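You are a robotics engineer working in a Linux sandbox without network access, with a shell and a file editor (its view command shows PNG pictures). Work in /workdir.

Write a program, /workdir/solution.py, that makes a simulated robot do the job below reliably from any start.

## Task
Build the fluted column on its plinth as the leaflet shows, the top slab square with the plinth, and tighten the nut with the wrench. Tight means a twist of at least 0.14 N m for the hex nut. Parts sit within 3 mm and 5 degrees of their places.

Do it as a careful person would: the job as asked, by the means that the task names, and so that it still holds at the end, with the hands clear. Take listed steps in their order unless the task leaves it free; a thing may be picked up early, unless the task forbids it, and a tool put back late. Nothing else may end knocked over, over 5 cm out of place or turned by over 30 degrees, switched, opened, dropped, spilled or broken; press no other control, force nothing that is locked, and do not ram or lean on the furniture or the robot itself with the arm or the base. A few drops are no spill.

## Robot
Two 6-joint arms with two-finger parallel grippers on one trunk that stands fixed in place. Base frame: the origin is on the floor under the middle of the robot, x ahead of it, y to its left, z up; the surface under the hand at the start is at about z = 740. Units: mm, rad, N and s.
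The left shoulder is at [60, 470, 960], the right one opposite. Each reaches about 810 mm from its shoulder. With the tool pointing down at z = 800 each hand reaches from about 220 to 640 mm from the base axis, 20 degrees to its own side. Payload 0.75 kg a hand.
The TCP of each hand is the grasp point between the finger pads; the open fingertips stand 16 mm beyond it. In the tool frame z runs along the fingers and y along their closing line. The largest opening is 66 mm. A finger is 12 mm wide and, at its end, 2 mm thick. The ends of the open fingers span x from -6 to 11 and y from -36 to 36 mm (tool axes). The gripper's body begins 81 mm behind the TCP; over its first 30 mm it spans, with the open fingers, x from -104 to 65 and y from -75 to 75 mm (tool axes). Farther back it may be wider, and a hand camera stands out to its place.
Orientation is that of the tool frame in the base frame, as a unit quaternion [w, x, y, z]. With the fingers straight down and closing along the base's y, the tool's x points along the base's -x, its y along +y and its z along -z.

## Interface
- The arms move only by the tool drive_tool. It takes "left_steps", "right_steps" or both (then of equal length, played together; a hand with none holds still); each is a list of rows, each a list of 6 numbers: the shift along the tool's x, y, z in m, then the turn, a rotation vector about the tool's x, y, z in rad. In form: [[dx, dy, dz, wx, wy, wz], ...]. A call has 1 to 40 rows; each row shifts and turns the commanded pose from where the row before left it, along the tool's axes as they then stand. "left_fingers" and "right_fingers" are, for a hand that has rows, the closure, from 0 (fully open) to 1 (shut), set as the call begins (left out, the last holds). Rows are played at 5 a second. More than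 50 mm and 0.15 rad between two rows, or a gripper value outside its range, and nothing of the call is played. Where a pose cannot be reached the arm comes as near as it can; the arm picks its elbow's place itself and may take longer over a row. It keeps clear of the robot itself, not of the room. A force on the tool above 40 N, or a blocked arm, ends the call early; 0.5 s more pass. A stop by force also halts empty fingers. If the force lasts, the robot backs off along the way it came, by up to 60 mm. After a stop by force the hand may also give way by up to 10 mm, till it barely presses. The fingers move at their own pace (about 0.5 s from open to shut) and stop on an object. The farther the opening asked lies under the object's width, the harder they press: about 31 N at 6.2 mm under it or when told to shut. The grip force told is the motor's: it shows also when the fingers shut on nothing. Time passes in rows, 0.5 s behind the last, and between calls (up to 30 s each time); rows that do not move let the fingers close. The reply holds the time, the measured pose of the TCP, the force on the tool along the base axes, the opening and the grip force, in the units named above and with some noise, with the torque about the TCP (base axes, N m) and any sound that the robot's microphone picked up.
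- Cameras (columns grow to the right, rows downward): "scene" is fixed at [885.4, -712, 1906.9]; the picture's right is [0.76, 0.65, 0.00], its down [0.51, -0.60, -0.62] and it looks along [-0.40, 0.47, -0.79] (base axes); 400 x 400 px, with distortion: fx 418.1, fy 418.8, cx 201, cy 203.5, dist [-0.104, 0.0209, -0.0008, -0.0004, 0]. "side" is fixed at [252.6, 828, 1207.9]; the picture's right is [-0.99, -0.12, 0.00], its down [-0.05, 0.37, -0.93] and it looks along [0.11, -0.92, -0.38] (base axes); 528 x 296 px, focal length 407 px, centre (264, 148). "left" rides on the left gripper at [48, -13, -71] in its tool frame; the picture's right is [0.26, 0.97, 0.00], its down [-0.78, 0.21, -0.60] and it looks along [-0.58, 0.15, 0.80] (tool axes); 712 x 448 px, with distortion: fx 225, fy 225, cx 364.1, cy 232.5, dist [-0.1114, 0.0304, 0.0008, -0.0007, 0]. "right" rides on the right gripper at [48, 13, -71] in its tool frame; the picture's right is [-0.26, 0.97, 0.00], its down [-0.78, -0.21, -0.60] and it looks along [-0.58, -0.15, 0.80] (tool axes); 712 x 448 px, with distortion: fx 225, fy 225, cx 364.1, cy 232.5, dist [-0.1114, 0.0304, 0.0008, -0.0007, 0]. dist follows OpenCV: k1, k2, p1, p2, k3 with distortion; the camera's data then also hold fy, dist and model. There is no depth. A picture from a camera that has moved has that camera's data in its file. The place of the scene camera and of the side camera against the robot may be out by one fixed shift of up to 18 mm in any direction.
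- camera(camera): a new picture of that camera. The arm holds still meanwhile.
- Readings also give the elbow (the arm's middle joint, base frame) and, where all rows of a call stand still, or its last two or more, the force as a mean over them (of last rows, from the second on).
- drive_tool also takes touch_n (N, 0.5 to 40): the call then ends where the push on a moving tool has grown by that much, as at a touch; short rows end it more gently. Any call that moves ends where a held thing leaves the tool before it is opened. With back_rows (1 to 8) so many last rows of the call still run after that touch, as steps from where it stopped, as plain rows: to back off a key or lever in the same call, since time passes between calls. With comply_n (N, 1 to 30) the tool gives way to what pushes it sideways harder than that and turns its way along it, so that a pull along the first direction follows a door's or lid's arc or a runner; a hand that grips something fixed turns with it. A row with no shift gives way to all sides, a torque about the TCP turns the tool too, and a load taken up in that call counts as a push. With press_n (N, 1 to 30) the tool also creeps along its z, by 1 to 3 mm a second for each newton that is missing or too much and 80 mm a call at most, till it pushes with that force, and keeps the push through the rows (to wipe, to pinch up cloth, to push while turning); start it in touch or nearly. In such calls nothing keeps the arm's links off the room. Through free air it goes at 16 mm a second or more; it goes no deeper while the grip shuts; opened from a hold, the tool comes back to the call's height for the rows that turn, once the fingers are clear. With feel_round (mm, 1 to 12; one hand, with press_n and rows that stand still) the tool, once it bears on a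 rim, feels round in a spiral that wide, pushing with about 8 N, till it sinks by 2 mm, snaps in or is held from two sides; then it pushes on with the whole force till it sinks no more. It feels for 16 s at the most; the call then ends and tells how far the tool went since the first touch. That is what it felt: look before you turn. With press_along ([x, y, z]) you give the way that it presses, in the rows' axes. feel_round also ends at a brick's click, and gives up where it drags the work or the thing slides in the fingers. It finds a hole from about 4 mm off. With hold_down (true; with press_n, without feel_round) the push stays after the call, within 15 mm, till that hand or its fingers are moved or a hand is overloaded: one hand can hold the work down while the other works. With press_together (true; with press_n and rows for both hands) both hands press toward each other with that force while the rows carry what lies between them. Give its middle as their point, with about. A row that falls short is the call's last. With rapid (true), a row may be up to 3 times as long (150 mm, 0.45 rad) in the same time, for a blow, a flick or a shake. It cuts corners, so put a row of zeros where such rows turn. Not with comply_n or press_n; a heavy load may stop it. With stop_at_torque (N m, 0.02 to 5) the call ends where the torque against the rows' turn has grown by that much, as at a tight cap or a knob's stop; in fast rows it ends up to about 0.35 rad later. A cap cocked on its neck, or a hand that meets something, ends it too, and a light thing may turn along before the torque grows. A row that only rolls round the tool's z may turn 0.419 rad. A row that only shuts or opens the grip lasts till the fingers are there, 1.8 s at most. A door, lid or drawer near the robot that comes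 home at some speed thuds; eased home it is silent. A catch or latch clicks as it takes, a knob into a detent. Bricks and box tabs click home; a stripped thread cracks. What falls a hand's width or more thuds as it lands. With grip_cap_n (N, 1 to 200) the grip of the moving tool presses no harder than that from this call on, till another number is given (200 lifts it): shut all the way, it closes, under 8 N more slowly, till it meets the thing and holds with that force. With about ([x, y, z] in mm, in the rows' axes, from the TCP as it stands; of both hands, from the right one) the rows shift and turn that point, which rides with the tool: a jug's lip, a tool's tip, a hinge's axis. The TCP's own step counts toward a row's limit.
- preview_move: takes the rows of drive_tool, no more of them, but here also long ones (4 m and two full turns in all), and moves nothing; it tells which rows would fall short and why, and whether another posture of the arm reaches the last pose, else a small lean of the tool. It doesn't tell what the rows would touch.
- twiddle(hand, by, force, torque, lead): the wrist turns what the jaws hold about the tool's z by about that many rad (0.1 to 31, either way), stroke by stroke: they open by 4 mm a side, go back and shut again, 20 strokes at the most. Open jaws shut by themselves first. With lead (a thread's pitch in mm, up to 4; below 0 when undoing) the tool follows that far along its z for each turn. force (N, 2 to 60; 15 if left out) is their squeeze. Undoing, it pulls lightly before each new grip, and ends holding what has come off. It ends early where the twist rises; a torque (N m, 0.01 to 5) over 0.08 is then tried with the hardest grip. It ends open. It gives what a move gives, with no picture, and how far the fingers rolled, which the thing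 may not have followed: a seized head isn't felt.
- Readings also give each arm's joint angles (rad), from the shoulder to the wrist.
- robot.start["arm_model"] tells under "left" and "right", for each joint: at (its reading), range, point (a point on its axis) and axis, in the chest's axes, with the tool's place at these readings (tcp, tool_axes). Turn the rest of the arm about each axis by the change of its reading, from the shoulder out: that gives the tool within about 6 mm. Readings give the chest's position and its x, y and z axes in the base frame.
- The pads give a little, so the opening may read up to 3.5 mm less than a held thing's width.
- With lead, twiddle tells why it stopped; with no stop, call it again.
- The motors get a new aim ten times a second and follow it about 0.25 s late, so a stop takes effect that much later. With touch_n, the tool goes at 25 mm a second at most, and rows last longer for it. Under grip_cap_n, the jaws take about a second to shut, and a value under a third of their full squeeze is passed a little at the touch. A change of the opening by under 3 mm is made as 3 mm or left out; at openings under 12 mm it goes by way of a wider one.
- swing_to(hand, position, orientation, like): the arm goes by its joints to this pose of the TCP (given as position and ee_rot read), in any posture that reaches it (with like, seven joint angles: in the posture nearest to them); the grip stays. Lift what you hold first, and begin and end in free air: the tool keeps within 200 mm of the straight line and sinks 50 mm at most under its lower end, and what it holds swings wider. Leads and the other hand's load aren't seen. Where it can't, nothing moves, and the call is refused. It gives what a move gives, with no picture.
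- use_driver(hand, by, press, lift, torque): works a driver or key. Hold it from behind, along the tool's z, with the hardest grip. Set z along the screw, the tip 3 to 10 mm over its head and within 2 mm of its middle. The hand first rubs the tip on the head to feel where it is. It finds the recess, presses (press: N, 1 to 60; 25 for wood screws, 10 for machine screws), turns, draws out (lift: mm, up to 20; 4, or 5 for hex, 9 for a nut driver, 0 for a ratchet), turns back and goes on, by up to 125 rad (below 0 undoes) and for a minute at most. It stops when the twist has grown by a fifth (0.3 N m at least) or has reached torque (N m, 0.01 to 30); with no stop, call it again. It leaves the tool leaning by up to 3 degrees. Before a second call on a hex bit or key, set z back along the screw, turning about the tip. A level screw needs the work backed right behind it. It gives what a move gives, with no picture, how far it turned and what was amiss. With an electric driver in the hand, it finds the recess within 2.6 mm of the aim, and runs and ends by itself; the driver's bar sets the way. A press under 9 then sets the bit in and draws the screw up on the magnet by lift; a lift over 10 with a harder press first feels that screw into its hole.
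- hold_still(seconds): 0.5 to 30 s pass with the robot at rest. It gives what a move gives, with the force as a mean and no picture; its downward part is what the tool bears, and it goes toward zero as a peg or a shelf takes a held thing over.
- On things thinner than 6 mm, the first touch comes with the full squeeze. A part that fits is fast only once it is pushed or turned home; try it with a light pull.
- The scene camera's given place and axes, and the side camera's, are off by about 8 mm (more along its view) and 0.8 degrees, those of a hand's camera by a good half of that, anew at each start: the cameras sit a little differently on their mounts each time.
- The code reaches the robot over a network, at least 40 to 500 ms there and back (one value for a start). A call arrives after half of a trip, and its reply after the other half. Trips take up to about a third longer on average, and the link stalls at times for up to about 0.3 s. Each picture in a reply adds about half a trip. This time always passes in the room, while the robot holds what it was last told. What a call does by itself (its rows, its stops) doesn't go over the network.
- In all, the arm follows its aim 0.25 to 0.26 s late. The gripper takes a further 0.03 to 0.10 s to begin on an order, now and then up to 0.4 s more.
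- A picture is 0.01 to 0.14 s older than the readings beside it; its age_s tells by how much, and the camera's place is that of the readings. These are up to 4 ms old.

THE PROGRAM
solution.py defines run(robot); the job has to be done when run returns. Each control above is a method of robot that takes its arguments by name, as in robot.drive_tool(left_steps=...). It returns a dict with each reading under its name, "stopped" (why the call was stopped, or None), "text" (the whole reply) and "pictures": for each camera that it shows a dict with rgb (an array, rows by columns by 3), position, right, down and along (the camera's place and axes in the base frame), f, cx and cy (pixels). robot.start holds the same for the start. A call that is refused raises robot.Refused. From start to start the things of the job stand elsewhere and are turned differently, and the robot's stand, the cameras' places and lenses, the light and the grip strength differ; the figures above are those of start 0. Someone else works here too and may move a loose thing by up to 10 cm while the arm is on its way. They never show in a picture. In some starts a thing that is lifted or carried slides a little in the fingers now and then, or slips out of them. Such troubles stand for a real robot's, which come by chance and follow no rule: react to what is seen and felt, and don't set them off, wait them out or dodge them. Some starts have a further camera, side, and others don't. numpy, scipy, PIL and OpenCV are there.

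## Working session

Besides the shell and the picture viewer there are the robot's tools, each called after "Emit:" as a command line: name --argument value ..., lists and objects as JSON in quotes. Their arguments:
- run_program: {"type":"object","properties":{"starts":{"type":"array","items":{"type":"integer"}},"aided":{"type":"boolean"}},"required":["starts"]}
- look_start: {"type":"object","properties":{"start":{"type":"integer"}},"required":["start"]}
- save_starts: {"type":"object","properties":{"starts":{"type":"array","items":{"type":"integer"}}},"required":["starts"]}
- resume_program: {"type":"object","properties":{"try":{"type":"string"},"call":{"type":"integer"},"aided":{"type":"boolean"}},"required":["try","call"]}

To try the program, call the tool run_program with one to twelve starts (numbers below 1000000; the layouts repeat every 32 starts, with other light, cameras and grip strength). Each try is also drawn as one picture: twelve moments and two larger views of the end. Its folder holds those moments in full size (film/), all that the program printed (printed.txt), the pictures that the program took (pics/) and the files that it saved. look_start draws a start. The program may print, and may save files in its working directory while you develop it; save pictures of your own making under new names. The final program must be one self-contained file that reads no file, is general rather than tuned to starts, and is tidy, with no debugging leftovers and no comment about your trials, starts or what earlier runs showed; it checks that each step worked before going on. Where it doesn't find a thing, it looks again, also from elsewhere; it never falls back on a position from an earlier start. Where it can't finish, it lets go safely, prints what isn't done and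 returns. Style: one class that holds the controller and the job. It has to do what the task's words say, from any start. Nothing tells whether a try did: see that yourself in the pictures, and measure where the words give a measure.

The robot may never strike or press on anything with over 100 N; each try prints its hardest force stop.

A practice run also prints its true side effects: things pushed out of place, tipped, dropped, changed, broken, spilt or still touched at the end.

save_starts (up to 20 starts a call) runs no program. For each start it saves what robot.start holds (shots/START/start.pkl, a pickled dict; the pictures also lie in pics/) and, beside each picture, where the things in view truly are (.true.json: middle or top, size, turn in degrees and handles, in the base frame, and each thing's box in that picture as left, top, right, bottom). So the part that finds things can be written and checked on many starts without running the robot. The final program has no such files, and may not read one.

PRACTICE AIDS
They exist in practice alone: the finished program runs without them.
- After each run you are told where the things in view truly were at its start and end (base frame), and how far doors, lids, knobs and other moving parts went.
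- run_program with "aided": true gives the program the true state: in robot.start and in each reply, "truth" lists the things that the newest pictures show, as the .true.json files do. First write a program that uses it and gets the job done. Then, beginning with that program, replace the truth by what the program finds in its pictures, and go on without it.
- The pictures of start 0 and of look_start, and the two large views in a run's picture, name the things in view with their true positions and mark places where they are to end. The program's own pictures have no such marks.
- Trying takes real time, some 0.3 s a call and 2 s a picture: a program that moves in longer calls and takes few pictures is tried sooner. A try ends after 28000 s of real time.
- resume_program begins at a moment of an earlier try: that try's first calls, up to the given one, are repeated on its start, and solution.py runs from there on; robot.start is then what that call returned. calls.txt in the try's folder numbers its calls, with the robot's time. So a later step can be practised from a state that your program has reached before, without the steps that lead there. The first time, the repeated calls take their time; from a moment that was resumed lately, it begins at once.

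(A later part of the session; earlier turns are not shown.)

```bash
cd /workdir && cat src/10_geom.py src/15_hand.py
```

```text
"""Builds the fluted column and tightens its nut.  Units: mm, rad, N; poses are 4 x 4 matrices."""
import functools
import itertools
from types import SimpleNamespace as Record

import cv2
import numpy as np
from scipy import ndimage
from scipy.optimize import linear_sum_assignment
from scipy.spatial.transform import Rotation

cv2.setNumThreads(1)
deg = np.radians
UP = np.array([0.0, 0.0, 1.0])
SIDE = {"left": 1, "right": -1}
OTHER = {"left": "right", "right": "left"}
TABLE = 740.0


# ---------------------------------------------------------------- poses

def unit(v):
    v = np.asarray(v, float)
    return v / (np.linalg.norm(v, axis=-1, keepdims=True) + 1e-12)


def wrap(angle, period=2 * np.pi):
    return (angle + period / 2) % period - period / 2


def shift(x=0.0, y=0.0, z=0.0):
    T = np.eye(4)
    T[:3, 3] = x, y, z
    return T


def turn(axis, angle):
    T = np.eye(4)
    i, j = (axis + 1) % 3, (axis + 2) % 3
    T[i, i] = T[j, j] = np.cos(angle)
    T[j, i] = np.sin(angle)
    T[i, j] = -T[j, i]
    return T


def rot_x(angle):
    return turn(0, angle)


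def rot_y(angle):
    return turn(1, angle)


def rot_z(angle):
    return turn(2, angle)


def frame(origin, z, y):
    """The pose at origin with this z axis and a y axis as near to y as may be."""
    T = shift(*origin)
    T[:3, 2] = unit(z)
    T[:3, 0] = unit(np.cross(y, z))
    T[:3, 1] = np.cross(T[:3, 2], T[:3, 0])
    return T


def inv(T):
    out = np.eye(4)
    out[:3, :3] = T[:3, :3].T
    out[:3, 3] = -T[:3, :3].T @ T[:3, 3]
    return out


def apply(T, points):
    return np.asarray(points) @ T[:3, :3].T + T[:3, 3]


def twist_pose(six):
    T = shift(*six[:3])
    T[:3, :3] = cv2.Rodrigues(np.array(six[3:], float))[0]
    return T


def pose_twist(T):
    return np.r_[T[:3, 3], Rotation.from_matrix(T[:3, :3]).as_rotvec()]


def between(A, B, share):
    return A @ twist_pose(pose_twist(inv(A) @ B) * share)


def gap(A, B):
    """Distance and angle between two poses."""
    six = pose_twist(inv(A) @ B)
    return np.linalg.norm(six[:3]), np.linalg.norm(six[3:])


def heading(T):
    return np.arctan2(T[1, 0], T[0, 0])


DOWN = rot_y(np.pi)


# ---------------------------------------------------------------- the arms

UPPER_ARM, ELBOW_OFFSET, FOREARM, HAND = 300.0, 59.55, 300.0, 199.7
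JOINT_LOW = np.array([-3.054, -1.815, 0.035, -3.054, -1.833, -3.054])
JOINT_HIGH = np.array([3.054, 1.222, 3.107, 3.054, 2.199, 3.054])
JOINT_LEVERS = np.array([600.0, 550, 400, 220, 250, 110])
MOST_FOLDED = 3.2
SHOULDER = {hand: np.array([60.0, 470.0 * s, 960.0]) for hand, s in SIDE.items()}
MOUNT = {hand: shift(48.1, -12.7 * s, -70.9) @ rot_z(deg(165.17) * s) @ rot_y(deg(36.63)) @ rot_z(-np.pi / 2)
         for hand, s in SIDE.items()}


def arm_frames(hand, q):
    """The frames behind each of the six joints; the last is the tool's."""
    s = SIDE[hand]
    waist = shift(*SHOULDER[hand]) @ rot_z(-s * q[0])
    upper = waist @ rot_y(q[1])
    elbow = upper @ shift(ELBOW_OFFSET, 0, UPPER_ARM) @ rot_y(q[2])
    roll = elbow @ shift(z=FOREARM) @ rot_z(-s * q[3])
    wrist = roll @ rot_y(q[4])
    return waist, upper, elbow, roll, wrist, wrist @ rot_z(-s * q[5]) @ shift(z=HAND)


def forward(hand, q):
    return arm_frames(hand, q)[5]


def jacobian(hand, q):
    """Shift of the TCP and turn of the tool (base axes) for each radian of each joint."""
    frames = np.array(arm_frames(hand, q))
    axes = frames[np.arange(6), :3, [2, 1, 1, 2, 1, 2]] * np.array([-SIDE[hand], 1, 1, -SIDE[hand], 1, -SIDE[hand]])[:, None]
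    return np.vstack([np.cross(axes, frames[5, :3, 3] - frames[:, :3, 3]).T, axes.T])


def turns(axis, angles):
    R = np.zeros((len(angles), 3, 3))
    i, j = (axis + 1) % 3, (axis + 2) % 3
    R[:, axis, axis] = 1
    R[:, i, i] = R[:, j, j] = np.cos(angles)
    R[:, j, i] = np.sin(angles)
    R[:, i, j] = -R[:, j, i]
    return R


def inverse(hand, poses):
    """Joint angles (elbow up, wrist bent forward) for one tool pose or a stack of them; NaN where too far."""
    s, T = SIDE[hand], np.reshape(poses, (-1, 4, 4))
    x, y, z = (T[:, :3, 3] - HAND * T[:, :3, 2] - SHOULDER[hand]).T
    link, lean = np.hypot(ELBOW_OFFSET, UPPER_ARM), np.arctan2(ELBOW_OFFSET, UPPER_ARM)
    cosine = (x * x + y * y + z * z - link ** 2 - FOREARM ** 2) / (2 * link * FOREARM)
    bend = np.arccos(np.where(np.abs(cosine) <= 1, cosine, np.nan))
    q1, q3 = -s * np.arctan2(y, x), bend + lean
    q2 = np.arctan2(np.hypot(x, y), z) - np.arctan2(FOREARM * np.sin(bend), link + FOREARM * cosine) - lean
    M = turns(1, -q2 - q3) @ turns(2, s * q1) @ T[:, :3, :3]
    Q = np.c_[q1, q2, q3, -s * np.arctan2(M[:, 1, 2], M[:, 0, 2]), np.arccos(np.clip(M[:, 2, 2], -1, 1)),
              -s * np.arctan2(M[:, 2, 1], -M[:, 2, 0])]
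    return Q.reshape(np.shape(poses)[:-2] + (6,))


def ease(Q):
    """How far (rad) the arm is from its limits, from being stretched or folded up, and from a straight wrist."""
    spare = np.minimum(Q - JOINT_LOW, JOINT_HIGH - Q).min(-1) - 0.05
    posture = np.minimum(np.minimum(Q[..., 2] - 0.36, MOST_FOLDED - Q[..., 2] + Q[..., 1]), Q[..., 4] - 0.17)
    return np.nan_to_num(np.minimum(spare, posture), nan=-1.0)


def ease_along(Q):
    """The least ease along ways of joint angles (last but one axis); -1 where the wrist would have to jump."""
    jump = np.nan_to_num(np.abs(np.diff(Q, axis=-2))).max((-1, -2), initial=0)
    return np.where(jump > 0.9, -1.0, ease(Q).min(-1))


# ---------------------------------------------------------------- the hand cameras

class View:
    """A hand camera's picture, with both arms' motor angles and openings at that time."""

    def __init__(self, hand, picture, joints, widths, errors):
        self.hand, self.joints, self.widths = hand, joints, widths
        self.rgb = np.ascontiguousarray(picture["rgb"][:, :, :3])
        self.focal = np.array([picture["f"], picture.get("fy", picture["f"])], float)
        self.centre = np.array([picture["cx"], picture["cy"]], float) - 0.5
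        self.dist = np.array(picture.get("dist", np.zeros(5)), float)
        self.adopt(errors)

    def adopt(self, errors):
        """Works out where the tools and the camera were, and which pixels the own fingers leave clear."""
        self.tools = {hand: forward(hand, self.joints[hand] + errors[hand][:6]) for hand in SIDE}
        self.pose = self.camera_pose(errors[self.hand])
        self.eye = self.pose[:3, 3]
        covered = np.zeros(self.rgb.shape[:2], np.uint8)
        for side in (-1, 1):
            corners = np.array(finger_sections(self.widths[self.hand], side))
            points = apply(self.tools[self.hand], np.linspace(corners[:-1], corners[1:], 8).reshape(-1, 3))
            pixels = self.project(points[(points - self.eye) @ self.pose[:3, 2] > 2])
            cv2.fillConvexPoly(covered, cv2.convexHull(np.clip(pixels, -3000, 3000).astype(np.int32)), 1)
        rim = 9 if errors[self.hand].any() else 45
        self.clear = cv2.dilate(covered, np.ones((rim, rim), np.uint8)) == 0

    def move(self, T):
        """Takes the camera and its hand to have stood elsewhere."""
        self.pose, self.tools[self.hand] = T @ self.pose, T @ self.tools[self.hand]
        self.eye = self.pose[:3, 3]

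    def tones(self):
        """Brightness and two colour differences, on a scale on which light and shade count alike."""
        r, g, b = np.log(cv2.GaussianBlur(self.rgb.astype(np.float32), (0, 0), 0.6) + 25).transpose(2, 0, 1)
        return np.dstack([(r + g + b) / 3, 1.6 * (r - g), 0.8 * (g - b)])

    def camera_pose(self, errors):
        """The camera's pose, given six offsets of the joints and six of the camera on its mount."""
        return forward(self.hand, self.joints[self.hand] + errors[:6]) @ MOUNT[self.hand] @ twist_pose(errors[6:])

    def project(self, points):
        """Pixels of points in the base frame; far outside the picture for what lies behind or beside it."""
        local = (points - self.eye) @ self.pose[:3, :3]
        depth = np.maximum(local[..., 2], 1e-3)
        x, y = local[..., 0] / depth, local[..., 1] / depth
        r2 = np.minimum(x * x + y * y, 6.0)
        k1, k2, p1, p2, k3 = self.dist
        radial = 1 + r2 * (k1 + r2 * (k2 + r2 * k3))
        x, y = np.clip(x, -20, 20), np.clip(y, -20, 20)
        return np.stack([x * radial + 2 * p1 * x * y + p2 * (r2 + 2 * x * x),
                         y * radial + p1 * (r2 + 2 * y * y) + 2 * p2 * x * y], -1) * self.focal + self.centre

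    def bearings(self, pixels):
        """Unit rays through pixels, in the camera's axes."""
        flat = (np.asarray(pixels, float).reshape(-1, 1, 2) - self.centre) / self.focal
        ideal = cv2.undistortPointsIter(flat, np.eye(3), self.dist, None, None, (3, 30, 1e-8))[:, 0]
        return unit(np.c_[ideal, np.ones(len(ideal))])

    def rays(self, pixels):
        return self.bearings(pixels) @ self.pose[:3, :3].T

    def shows(self, pixels, margin=0):
        """Which pixels lie in the picture and clear of the fingers."""
        height, width = self.clear.shape
        u, v = np.moveaxis(np.round(pixels).astype(int), -1, 0)
        inside = (u >= margin) & (u < width - margin) & (v >= margin) & (v < height - margin)
        return inside & self.clear[np.clip(v, 0, height - 1), np.clip(u, 0, width - 1)]


ERROR_PRIOR = np.r_[deg([0.6, 0.6, 0.6, 2.0, 2.0, 3.0]), 4.0, 4.0, 4.0, deg([0.45, 0.45, 0.45])]


def match_features(views):
    """Pairs of rays (camera axes) on the same feature in two views: first view, second view, ray, ray."""
    sift = cv2.SIFT_create(1300, contrastThreshold=0.015)
    features = []
    for view in views:
        points, codes = sift.detectAndCompute(cv2.cvtColor(view.rgb, cv2.COLOR_RGB2GRAY), view.clear.astype(np.uint8))
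        if codes is None or len(codes) < 10:
            features.append(None)
            continue
        pixels = np.array([p.pt for p in points]) - 0.25
        features.append((view.bearings(pixels), np.sqrt(codes / codes.sum(1, keepdims=True))))
    pairs = []
    for (i, a), (j, b) in itertools.combinations(enumerate(features), 2):
        if a is None or b is None or views[i].pose[:3, 2] @ views[j].pose[:3, 2] < 0.2:
            continue
        likeness = a[1] @ b[1].T
        best = likeness.argmax(1)
        two = 1 - np.partition(likeness, -2, axis=1)[:, -2:]
        keep = np.nonzero((two[:, 1] < 0.6 * two[:, 0]) & (likeness.argmax(0)[best] == np.arange(len(best))))[0]
        pairs.append((np.full(len(keep), i), np.full(len(keep), j), a[0][keep], b[0][best[keep]]))
    return [np.concatenate(column) for column in zip(*pairs)]


def calibrate_arms(views):
    """Finds both arms' joint offsets and camera mounts, such that rays on the same feature meet."""
    first, second, ray_a, ray_b = match_features(views)
    owner = np.array([list(SIDE).index(view.hand) for view in views])
    prior = np.tile(ERROR_PRIOR, 2)

    def misses(errors):
        poses = np.array([view.camera_pose(errors.reshape(2, 12)[k]) for view, k in zip(views, owner)])
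        a = np.einsum("nij,nj->ni", poses[first, :3, :3], ray_a)
        b = np.einsum("nij,nj->ni", poses[second, :3, :3], ray_b)
        base = unit(poses[second, :3, 3] - poses[first, :3, 3])
        normal_a, normal_b = np.cross(base, a), np.cross(base, b)
        return 225 * (normal_a * b).sum(1) / np.sqrt((normal_a ** 2).sum(1) + (normal_b ** 2).sum(1) + 0.01)

    errors = np.zeros(24)
    for step, scale in enumerate(np.r_[np.geomspace(12, 0.5, 14), [0.5] * 6]):
        miss = misses(errors)
        if step % 4 == 0:
            slope = np.array([(misses(errors + 1e-3 * row) - miss) / 1e-3 for row in np.diag(prior)]).T
        weight = 1 / (1 + (miss / scale) ** 2) ** 2 / scale ** 2 / 4
        normal = slope.T @ (slope * weight[:, None]) + np.eye(24)
        errors -= prior * np.linalg.solve(normal, slope.T @ (weight * miss) + errors / prior)
    return dict(zip(SIDE, errors.reshape(2, 12))), int((np.abs(misses(errors)) < 0.7).sum())


# ---------------------------------------------------------------- the gripper's shape

OPEN = 66.0
TIP = np.array([3.3, 0.0, 16.0])
TIP_HALF = 5.8
# Sections of a finger: z, least and greatest x, inner and outer y beyond half the opening.
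FINGER = np.array([(-75, -24, 24, 7.5, 27), (-55, -27, 29, 7.5, 27), (-45, -24, 29, 6.3, 25), (-33, -20.5, 21, 5, 22),
                   (16, -2.5, 9.1, 0.2, 1.6)])


def finger_sections(width, side):
    sections = []
    for z, x0, x1, inner, outer in FINGER:
        y0, y1 = sorted((side * (width / 2 + inner), side * (width / 2 + outer)))
        sections.append([(x0, y0, z), (x1, y0, z), (x1, y1, z), (x0, y1, z)])
    return sections


def finger_balls():
    balls = []
    for z, count in (15, 3), (10, 3), (2, 3), (-7, 3), (-19, 3), (-35, 3), (-58, 3):
        x0, x1, inner, outer = (np.interp(z, FINGER[:, 0], column) for column in FINGER.T[1:])
        radius = (outer - inner) * 0.58
        balls += [(x, (inner + outer) / 2, z, radius) for x in np.linspace(x0 + 0.8 * radius, x1 - 0.8 * radius, count)]
    return np.array(balls)


FINGER_BALLS = finger_balls()
BODY_BALLS = np.array([(x, y, -93, 22) for x in (-11, 11) for y in (-60, -30, 0, 30, 60)]
                      + [(0, y, -128, 38) for y in (-20, 20)] + [(0, 0, -165, 40), (50, -13, -78, 15),
                                                                 (-48, 0, -122, 30), (-82, 0, -118, 34)], float)


def hand_balls(hand, width):
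    """Balls (x, y, z and radius, in tool axes) that cover the gripper at this opening."""
    finger = FINGER_BALLS + [0, width / 2, 0, 0]
    return np.vstack([finger, finger * [1, -1, 1, 1], BODY_BALLS * [1, SIDE[hand], 1, 1]])
```

```bash
cd /workdir && cat src/20_plan.py src/25_mesh.py
```

```text
# ---------------------------------------------------------------- room for the arms

def solid(pose, half, rounding=0.0, wall=None):
    """An obstacle: a box with rounded upright edges; with wall, only a shell that thick about its sides."""
    return Record(pose=pose, half=np.array(half, float), rounding=rounding, wall=wall)


def moved(solids, pose):
    return [solid(pose @ s.pose, s.half, s.rounding, s.wall) for s in solids]


def distance_to(thing, points):
    local = np.abs((points - thing.pose[:3, 3]) @ thing.pose[:3, :3])
    dx, dy = local[..., 0] - thing.half[0] + thing.rounding, local[..., 1] - thing.half[1] + thing.rounding
    side = np.hypot(np.maximum(dx, 0), np.maximum(dy, 0)) + np.minimum(np.maximum(dx, dy), 0) - thing.rounding
    if thing.wall is not None:
        side = np.abs(side + thing.wall / 2) - thing.wall / 2
    dz = local[..., 2] - thing.half[2]
    return np.hypot(np.maximum(side, 0), np.maximum(dz, 0)) + np.minimum(np.maximum(side, dz), 0)


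def clearances(points, radii, solids, far):
    """How far each ball is from the nearest solid, far at most."""
    flat, radii = points.reshape(-1, 3), np.broadcast_to(radii, points.shape[:-1]).ravel()
    least, x, y, z = np.full(len(flat), float(far)), *flat.T.copy()
    reach = radii + far
    for thing in solids:
        middle, half = thing.pose[:3, 3], np.abs(thing.pose[:3, :3]) @ thing.half
        near = np.nonzero((z - reach < middle[2] + half[2]) & (np.abs(x - middle[0]) < half[0] + reach)
                          & (np.abs(y - middle[1]) < half[1] + reach))[0]
        if len(near):
            least[near] = np.minimum(least[near], distance_to(thing, flat[near]) - radii[near])
    return least.reshape(points.shape[:-1])


def batch_frames(hand, Q):
    """Elbow, wrist and tool axes for many sets of joint angles."""
    s = SIDE[hand]
    upper = turns(2, -s * Q[:, 0]) @ turns(1, Q[:, 1])
    elbow = SHOULDER[hand] + upper @ [ELBOW_OFFSET, 0, UPPER_ARM]
    fore = upper @ turns(1, Q[:, 2])
    wrist = elbow + FOREARM * fore[:, :, 2]
    return elbow, wrist, fore @ turns(2, -s * Q[:, 3]) @ turns(1, Q[:, 4]) @ turns(2, -s * Q[:, 5])


ARM_SHARES = np.array([0.0, 0.2, 0.35, 0.5, 0.62, 0.74, 0.87, 1.0])
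ARM_RADII = np.array([45.0, 35, 35, 38, 42, 42, 42, 42])


def body_points(hand, Q, balls):
    """Centres (one set for each row of Q) and radii of the balls on the tool and along the forearm."""
    elbow, wrist, R = batch_frames(hand, np.atleast_2d(Q))
    tool = wrist[:, None] + (balls[:, :3] + [0, 0, HAND]) @ R.transpose(0, 2, 1)
    arm = elbow[:, None] + (wrist - elbow)[:, None] * ARM_SHARES[:, None]
    return np.concatenate([tool, arm], 1), np.r_[balls[:, 3], ARM_RADII]


def arm_solids(hand, q, width):
    """An arm at these joint angles, as an obstacle for the other."""
    _, upper, elbow, _, _, tool = arm_frames(hand, q)
    return ([solid(upper @ shift(20, 0, 150), (60, 45, 190), 20), solid(elbow @ shift(z=150), (45, 45, 195), 30)]
            + moved([solid(shift(z=-150), (40, 45, 50), 25), solid(shift(z=-92), (30, 78, 20)),
                     solid(shift(-20, 0, -108), (88, 26, 42)), solid(shift(z=-50), (28, width / 2 + 27, 25)),
                     solid(shift(2, 0, -5), (15, width / 2 + 14, 21))], tool))


class Room:
    """What one arm, with its load, has to keep clear of."""

    def __init__(self, hand, balls, solids):
        self.hand, self.balls = hand, balls
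        self.solids = solids + [solid(shift(*SHOULDER[hand] - [0, 0, 60]), (75, 75, 110), 75)]

    def clearance(self, Q, far=45.0):
        """The least distance to anything, at most far, for each set of joint angles."""
        return clearances(*body_points(self.hand, Q, self.balls), self.solids, far).min(1)

    def path(self, start, goal, rng, margin):
        """Waypoints from start to goal; the margin kept dwindles to what the ends have. None if none is found."""
        ends = np.array([start, goal])
        end_points, end_room = body_points(self.hand, ends, self.balls)[0], self.clearance(ends) - 1.0

        def is_free(a, b):
            Q = np.linspace(a, b, int(np.abs(b - a) @ JOINT_LEVERS / 14) + 2)
            for part in (Q[2::4], Q[0::4], Q[1::2]):
                if len(part):
                    points, radii = body_points(self.hand, part, self.balls)
                    gone = np.linalg.norm(points[:, None] - end_points, axis=3)
                    wanted = np.minimum((end_room[:, None] + 0.2 * np.maximum(gone - 12, 0)).min(1), margin)
                    if (clearances(points, radii, self.solids, margin + 1) < wanted).any():
                        return False
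            return (Q[:, 2] - Q[:, 1] < max(MOST_FOLDED, (ends[:, 2] - ends[:, 1]).max() + 0.01)).all()

        if is_free(start, goal):
            return [start, goal]
        trees = [[(start, None)], [(goal, None)]]
        low = np.maximum(ends.min(0) - [0.4, 0.9, 0.7, 0.7, 0.7, 0.5], JOINT_LOW + 0.1)
        high = np.minimum(ends.max(0) + [0.4, 0.2, 0.5, 0.7, 0.7, 0.5], JOINT_HIGH - 0.1)
        low[2], low[4] = max(low[2], 0.45), max(low[4], 0.3)

        def grow(tree, target, stride):
            parent = int(np.argmin(np.abs(np.array([q for q, _ in tree]) - target) @ JOINT_LEVERS))
            q = tree[parent][0]
            step = q + (target - q) * min(1.0, stride / (np.abs(target - q) @ JOINT_LEVERS + 1e-6))
            if not is_free(q, step):
                return False
            tree.append((step, parent))
            return True

        for tree in trees:
            for lift in [0, -0.15, 0.1, 0, 0, 0], [0, -0.4, 0.2, 0, 0, 0], [0, -0.4, 0.55, 0, 0, 0]:
                grow(tree, np.clip(tree[0][0] + lift, low, high), 1e6)
        for attempt in range(500):
            tree, other = trees[attempt % 2], trees[1 - attempt % 2]
            if ((attempt < 2 or grow(tree, rng.uniform(low, high), rng.choice([60, 200, 600])))
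                    and grow(other, tree[-1][0], 1e6)):
                halves = []
                for branch in trees:
                    node, half = len(branch) - 1, []
                    while node is not None:
                        half.append(branch[node][0])
                        node = branch[node][1]
                    halves.append(half)
                return shorten(halves[0][::-1] + halves[1][1:], is_free, rng)
        return None


def shorten(path, is_free, rng):
    for attempt in range(16):
        k = 0
        while attempt % 5 == 0 and k < len(path) - 2:
            if is_free(path[k], path[k + 2]):
                del path[k + 1]
            else:
                k += 1
        if len(path) == 2:
            break
        k, share = rng.integers(1, len(path) - 1), rng.uniform(0.2, 0.8)
        corner = path[k] + (path[k - 1] * share + path[k + 1] * (1 - share) - path[k]) * rng.uniform(0.1, 0.6, 6)
        if is_free(path[k - 1], corner) and is_free(corner, path[k + 1]):
            path[k] = corner
    return path


BACK_OFF = 42.0


class Station:
    """One hand taking a part from a place, or bringing it there along a way; rates each grasp of the part."""

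    def __init__(self, hand, kind, way, solids, play, extra=0.0):
        self.hand, self.kind, self.way, self.solids, self.play = hand, kind, way, solids, play
        tools = np.array(way) @ np.array([hold.tool for hold in kind.grasps])[:, None]
        self.Q = inverse(hand, np.concatenate([tools] + [tools[:, -1:] @ shift(z=-BACK_OFF * k / 3) for k in (1, 2, 3)], 1))
        spare = ease_along(self.Q)
        self.bound = np.where(spare > 0.01, 0.25 / (np.abs(spare) + 0.03), np.inf) + extra
        self.costs = {}

    def cost(self, k):
        if k not in self.costs:
            balls = hand_balls(self.hand, self.kind.grasps[k].width + 2 * self.play)
            balls[:, 3] += np.minimum(0.06 * (TIP[2] - balls[:, 2]), 8)
            room = Room(self.hand, balls, self.solids).clearance(self.Q[k], 12).min()
            self.costs[k] = self.bound[k] + 4 / (room + 0.5) if room > 0.3 else np.inf
        return self.costs[k]


def best_carry(takes, puts, patience=400):
    """The cheapest way to carry a part from one of these stations to one of those, in one grasp; None if none."""
    pairs = [(take, put) for take in takes for put in puts if take.hand == put.hand]
    if not pairs:
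        return None
    own = np.array([hold.cost for hold in takes[0].kind.grasps])
    bounds = np.array([take.bound + put.bound + own for take, put in pairs])
    best = None
    for index in np.argsort(bounds, axis=None):
        pair, k = divmod(index, len(own))
        if bounds[pair, k] + 0.7 >= (best.cost if best else np.inf) or patience < 0:
            break
        take, put = pairs[pair]
        patience -= (k not in take.costs) + (k not in put.costs)
        if take.cost(k) < np.inf and take.cost(k) + put.cost(k) + own[k] < (best.cost if best else np.inf):
            best = Record(cost=take.cost(k) + put.cost(k) + own[k], hand=take.hand, grasp=take.kind.grasps[k],
                          start=take.way[-1], way=put.way, staged=False)
    return best


def carry_costs(takes, choices):
    """The cost of the best carry to each of several lists of stations; a fixed high one where it takes two grasps."""
    carries = [best_carry(takes, puts, 60) for puts in choices]
    return [min(carry.cost, 12.0) if carry else 12.0 for carry in carries]


def cheapest(stations, count):
    """For each hand and grasp, the least cost among these stations."""
    costs = {hand: np.full(count, np.inf) for hand in SIDE}
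    for station in stations:
        for k in np.nonzero(station.bound + 0.3 < costs[station.hand])[0]:
            costs[station.hand][k] = min(costs[station.hand][k], station.cost(k))
    return costs


# ---------------------------------------------------------------- shapes, and fitting them to pictures

def loft(sections, closed=False):
    """Triangles over anticlockwise outlines that run from below, round the outside, upward."""
    sections = np.array(sections, float)
    count, n = sections.shape[:2]
    k = np.arange(n)
    triangles = []
    for a in range(count if closed else count - 1):
        low, high = a * n, (a + 1) % count * n
        triangles += [np.c_[low + k, low + (k + 1) % n, high + (k + 1) % n], np.c_[low + k, high + (k + 1) % n, high + k]]
    if not closed:
        fan = np.c_[np.zeros(n - 2, int), k[1:-1], k[2:]]
        triangles += [fan[:, ::-1], fan + (count - 1) * n]
    return sections.reshape(-1, 3), np.vstack(triangles)


def at_height(outline, z):
    return np.c_[outline, np.full(len(outline), z)]


def circle(radius, count=48, phase=0.0):
    angles = np.arange(count) * 2 * np.pi / count + phase
    return radius * np.c_[np.cos(angles), np.sin(angles)]


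def block(x0, x1, y0, y1, z0, z1):
    return loft([at_height([(x0, y0), (x1, y0), (x1, y1), (x0, y1)], z) for z in (z0, z1)])


def turned(profile, closed=True, count=48, phase=0.0):
    return loft([at_height(circle(r, count, phase), z) for r, z in profile], closed)


def pierced(corners, radius, height, per_side):
    """A plate with these corners and a round hole in its middle."""
    corners = np.array(corners, float)
    rim = np.vstack([np.linspace(a, b, per_side, endpoint=False) for a, b in zip(corners, np.roll(corners, -1, 0))])
    hole = circle(radius, len(rim), np.arctan2(*rim[per_side // 2, ::-1]) - np.pi / len(corners))
    return loft([at_height(hole, 0), at_height(rim, 0), at_height(rim, height), at_height(hole, height)], closed=True)


def make_mesh(*parts):
    """Joins lofts and lists each edge with the two triangles beside it."""
    starts = np.cumsum([0] + [len(points) for points, _ in parts])
    points = np.vstack([points for points, _ in parts])
    triangles = np.vstack([part[1] + start for part, start in zip(parts, starts)])
    a, b, c = points[triangles].transpose(1, 0, 2)
    normals = unit(np.cross(b - a, c - a))
    ends = np.sort(triangles[:, [0, 1, 1, 2, 2, 0]].reshape(-1, 2), axis=1)
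    order = np.lexsort(ends.T)
    sides = (order // 3).reshape(-1, 2)
    return Record(points=points, triangles=triangles, normals=normals, edges=ends[order[::2]], sides=sides,
                  sharp=(normals[sides[:, 0]] * normals[sides[:, 1]]).sum(1) < np.cos(deg(38)),
                  middle=(points.min(0) + points.max(0)) / 2, radius=np.linalg.norm(np.ptp(points, axis=0)) / 2)


def hidden_by(mesh, pose, eye, points, slack=1.2):
    """Which points (base frame) the mesh at this pose hides from the eye."""
    back = inv(pose)
    eye, rays = apply(back, eye), apply(back, points) - apply(back, eye)
    lengths = np.linalg.norm(rays, axis=1)
    near = np.linalg.norm(np.cross(rays, mesh.middle - eye), axis=1) < mesh.radius * lengths
    hidden = np.zeros(len(points), bool)
    if near.any():
        a, b, c = (mesh.points[mesh.triangles] - eye).transpose(1, 0, 2)
        facing = (a * mesh.normals).sum(1) < 0
        a, b, c, normals, rays = a[facing], b[facing], c[facing], mesh.normals[facing], rays[near]
        through = (rays @ np.cross(a, b).T <= 0) & (rays @ np.cross(b, c).T <= 0) & (rays @ np.cross(c, a).T <= 0)
        before = (rays @ normals.T) * (1 - slack / lengths[near])[:, None] < (a * normals).sum(1)
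        hidden[near] = (through & before).any(1)
    return hidden


def visible_edges(view, mesh, pose, spacing=4.0, blockers=()):
    """Points (the mesh's axes) about spacing pixels apart on the outline and the creases that the view shows."""
    eye = apply(inv(pose), view.eye)
    start, stop = mesh.points[mesh.edges[:, 0]], mesh.points[mesh.edges[:, 1]]
    facing = np.einsum("nkj,nj->nk", mesh.normals[mesh.sides], unit(eye - start))
    outline = (facing[:, 0] > 0) != (facing[:, 1] > 0)
    chosen = np.nonzero(outline | (mesh.sharp & (facing.min(1) > 0.08)))[0]
    pixels = view.project(apply(pose, mesh.points))
    lengths = np.minimum(np.linalg.norm(np.diff(pixels[mesh.edges[chosen]], axis=1)[:, 0], axis=1), 900) / spacing
    ends = np.cumsum(lengths)
    marks = np.arange(0.5, ends[-1] if len(ends) else 0)
    index = np.searchsorted(ends, marks)
    edge, share = chosen[index], 1 - (ends[index] - marks) / lengths[index]
    points = start[edge] + (stop - start)[edge] * share[:, None]
    world = apply(pose, points)
    pixels = view.project(world)
    keep = view.shows(pixels, 4)
    for other, place in [(mesh, pose)] + list(blockers):
        keep[keep] = ~hidden_by(other, place, view.eye, world[keep])
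    edge, share, points, world, pixels = edge[keep], share[keep], points[keep], world[keep], pixels[keep]
    along = unit(view.project(world + 0.5 * unit(stop - start)[edge] @ pose[:3, :3].T) - pixels)
    across = along[:, ::-1] * [1, -1]
    outward = view.project(world + 0.5 * mesh.normals[mesh.sides[edge]].sum(1) @ pose[:3, :3].T) - pixels
    across *= np.where((across * outward).sum(1) < 0, -1, 1)[:, None]
    return Record(points=points, pixels=pixels, across=across, outline=outline[edge], edge=edge, share=share)


def sample(image, pixels):
    flat = np.ascontiguousarray(pixels.reshape(-1, 2), np.float32)
    padded = np.resize(flat, (-(-len(flat) // 512), 512, 2)) if len(flat) else np.zeros((1, 1, 2), np.float32)
    values = cv2.remap(image, padded, None, cv2.INTER_LINEAR, borderMode=cv2.BORDER_REPLICATE)
    return values.reshape(-1, *image.shape[2:])[:len(flat)].reshape(pixels.shape[:-1] + image.shape[2:])


def edge_profiles(view, edges, reach):
    """Strength (0 to 1) of the picture's edges across each point, every half pixel out to reach."""
    offsets = np.arange(-reach - 1, reach + 1.25, 0.5)
    along = edges.across[:, ::-1] * [1, -1]
    lines = edges.pixels[:, None] + edges.across[:, None] * offsets[:, None]
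    colour = sum(sample(view.tones, lines + along[:, None] * step) for step in (-1.3, 0, 1.3)) / 3
    change = np.linalg.norm(colour[:, 4:] - colour[:, :-4], axis=2)
    return offsets[2:-2], change


def edge_candidates(view, edges, reach, count=4):
    """For each point the places (pixels across) and weights of the few clearest edges near it."""
    offsets, change = edge_profiles(view, edges, reach)
    left, middle, right = change[:, :-2], change[:, 1:-1], change[:, 2:]
    peaks = np.where((middle > left) & (middle >= right), middle, 0)
    places = offsets[1:-1] + 0.25 * (right - left) / np.maximum(2 * middle - left - right, 1e-6) * (peaks > 0)
    best = np.argsort(-peaks, axis=1)[:, :count]
    strength = np.take_along_axis(peaks, best, 1) ** 2
    return np.take_along_axis(places, best, 1), strength / (strength + CLEAR_EDGE ** 2)


CLEAR_EDGE = 0.09


def nearest_edges(places, weights, predicted, spread):
    """Soft choice among each point's candidates: the miss in pixels and how much it counts."""
    miss = places - predicted[:, None]
    belief = weights * np.exp(-0.5 * (miss / spread) ** 2)
    total = belief.sum(1)
    return (belief * miss).sum(1) / (total + 1e-9), total / (total + 0.25), belief.max(1)


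def fit_pose(mesh, pose, views, spread, reaches=(6, 3), blockers=(), spacing=4.0, carrier=None):
    """Moves the mesh until its edges lie on the pictures' edges.

    spread: how far (mm, rad, in the mesh's own axes) the pose may be off, or a matrix of six such ways.
    With a carrier, the pose is in that hand's axes.
    The score (0 to 1) is the share of its visible edges that the pictures bear out."""
    spread = np.diag(spread) if np.ndim(spread) == 1 else spread
    change, score, normal, count = np.zeros(6), 0.0, np.eye(6), 0
    for reach in reaches:
        slopes, places, weights = [], [], []
        for view in views:
            here = (view.tools[carrier] if carrier else np.eye(4)) @ pose @ twist_pose(spread @ change)
            other = OTHER[view.hand]
            edges = visible_edges(view, mesh, here, spacing, [*blockers, (hand_mesh(round(view.widths[other])), view.tools[other])])
            if len(edges.points):
                moved = [view.project(apply(here, edges.points + 0.2 * axis)) - edges.pixels for axis in np.eye(3)]
                slope = np.einsum("knj,nj->nk", moved, edges.across) / 0.2
                slopes.append(np.c_[slope, np.cross(edges.points, slope)] @ spread)
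                found = edge_candidates(view, edges, reach)
                places.append(found[0])
                weights.append(found[1])
        if not slopes:
            break
        slope, places, weights, step = np.vstack(slopes), np.vstack(places), np.vstack(weights), np.zeros(6)
        for width in np.geomspace(reach * 0.55, max(0.7, reach * 0.2), 7):
            miss, counts, _ = nearest_edges(places, weights, slope @ step, width)
            weighted = slope.T * counts / (2.0 * width ** 2 + 1)
            normal = weighted @ slope + np.eye(6)
            step += np.linalg.solve(normal, weighted @ miss - change - step)
        change += step
        score, count = nearest_edges(places, weights, slope @ step, 0.9)[2].mean(), len(slope)
    return Record(pose=pose @ twist_pose(spread @ change), score=score, count=count,
                  doubt=np.sqrt(np.diag(spread @ np.linalg.inv(normal) @ spread.T)))


def spread_about(pivot, spread):
    """The matrix for fit_pose of a spread that is given in the axes of pivot, a pose in the mesh's own."""
    R, arm = pivot[:3, :3], np.cross(pivot[:3, 3], pivot[:3, :3].T).T
    return np.block([[R, arm], [np.zeros((3, 3)), R]]) * spread


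def joined(things, pose):
    """One mesh, in the axes of this pose, of several (mesh, pose)."""
    return make_mesh(*[(apply(inv(pose) @ place, mesh.points), mesh.triangles) for mesh, place in things])


def best_fit(mesh, poses, views, spread, blockers=(), carrier=None):
    """The best of the fits that start from these poses."""
    rough = [fit_pose(mesh, pose, views, spread, (12, 6, 3), blockers, 7.0, carrier) for pose in poses]
    return fit_pose(mesh, max(rough, key=lambda fit: fit.score).pose, views, spread, (4, 3), blockers, 4.0, carrier)
```

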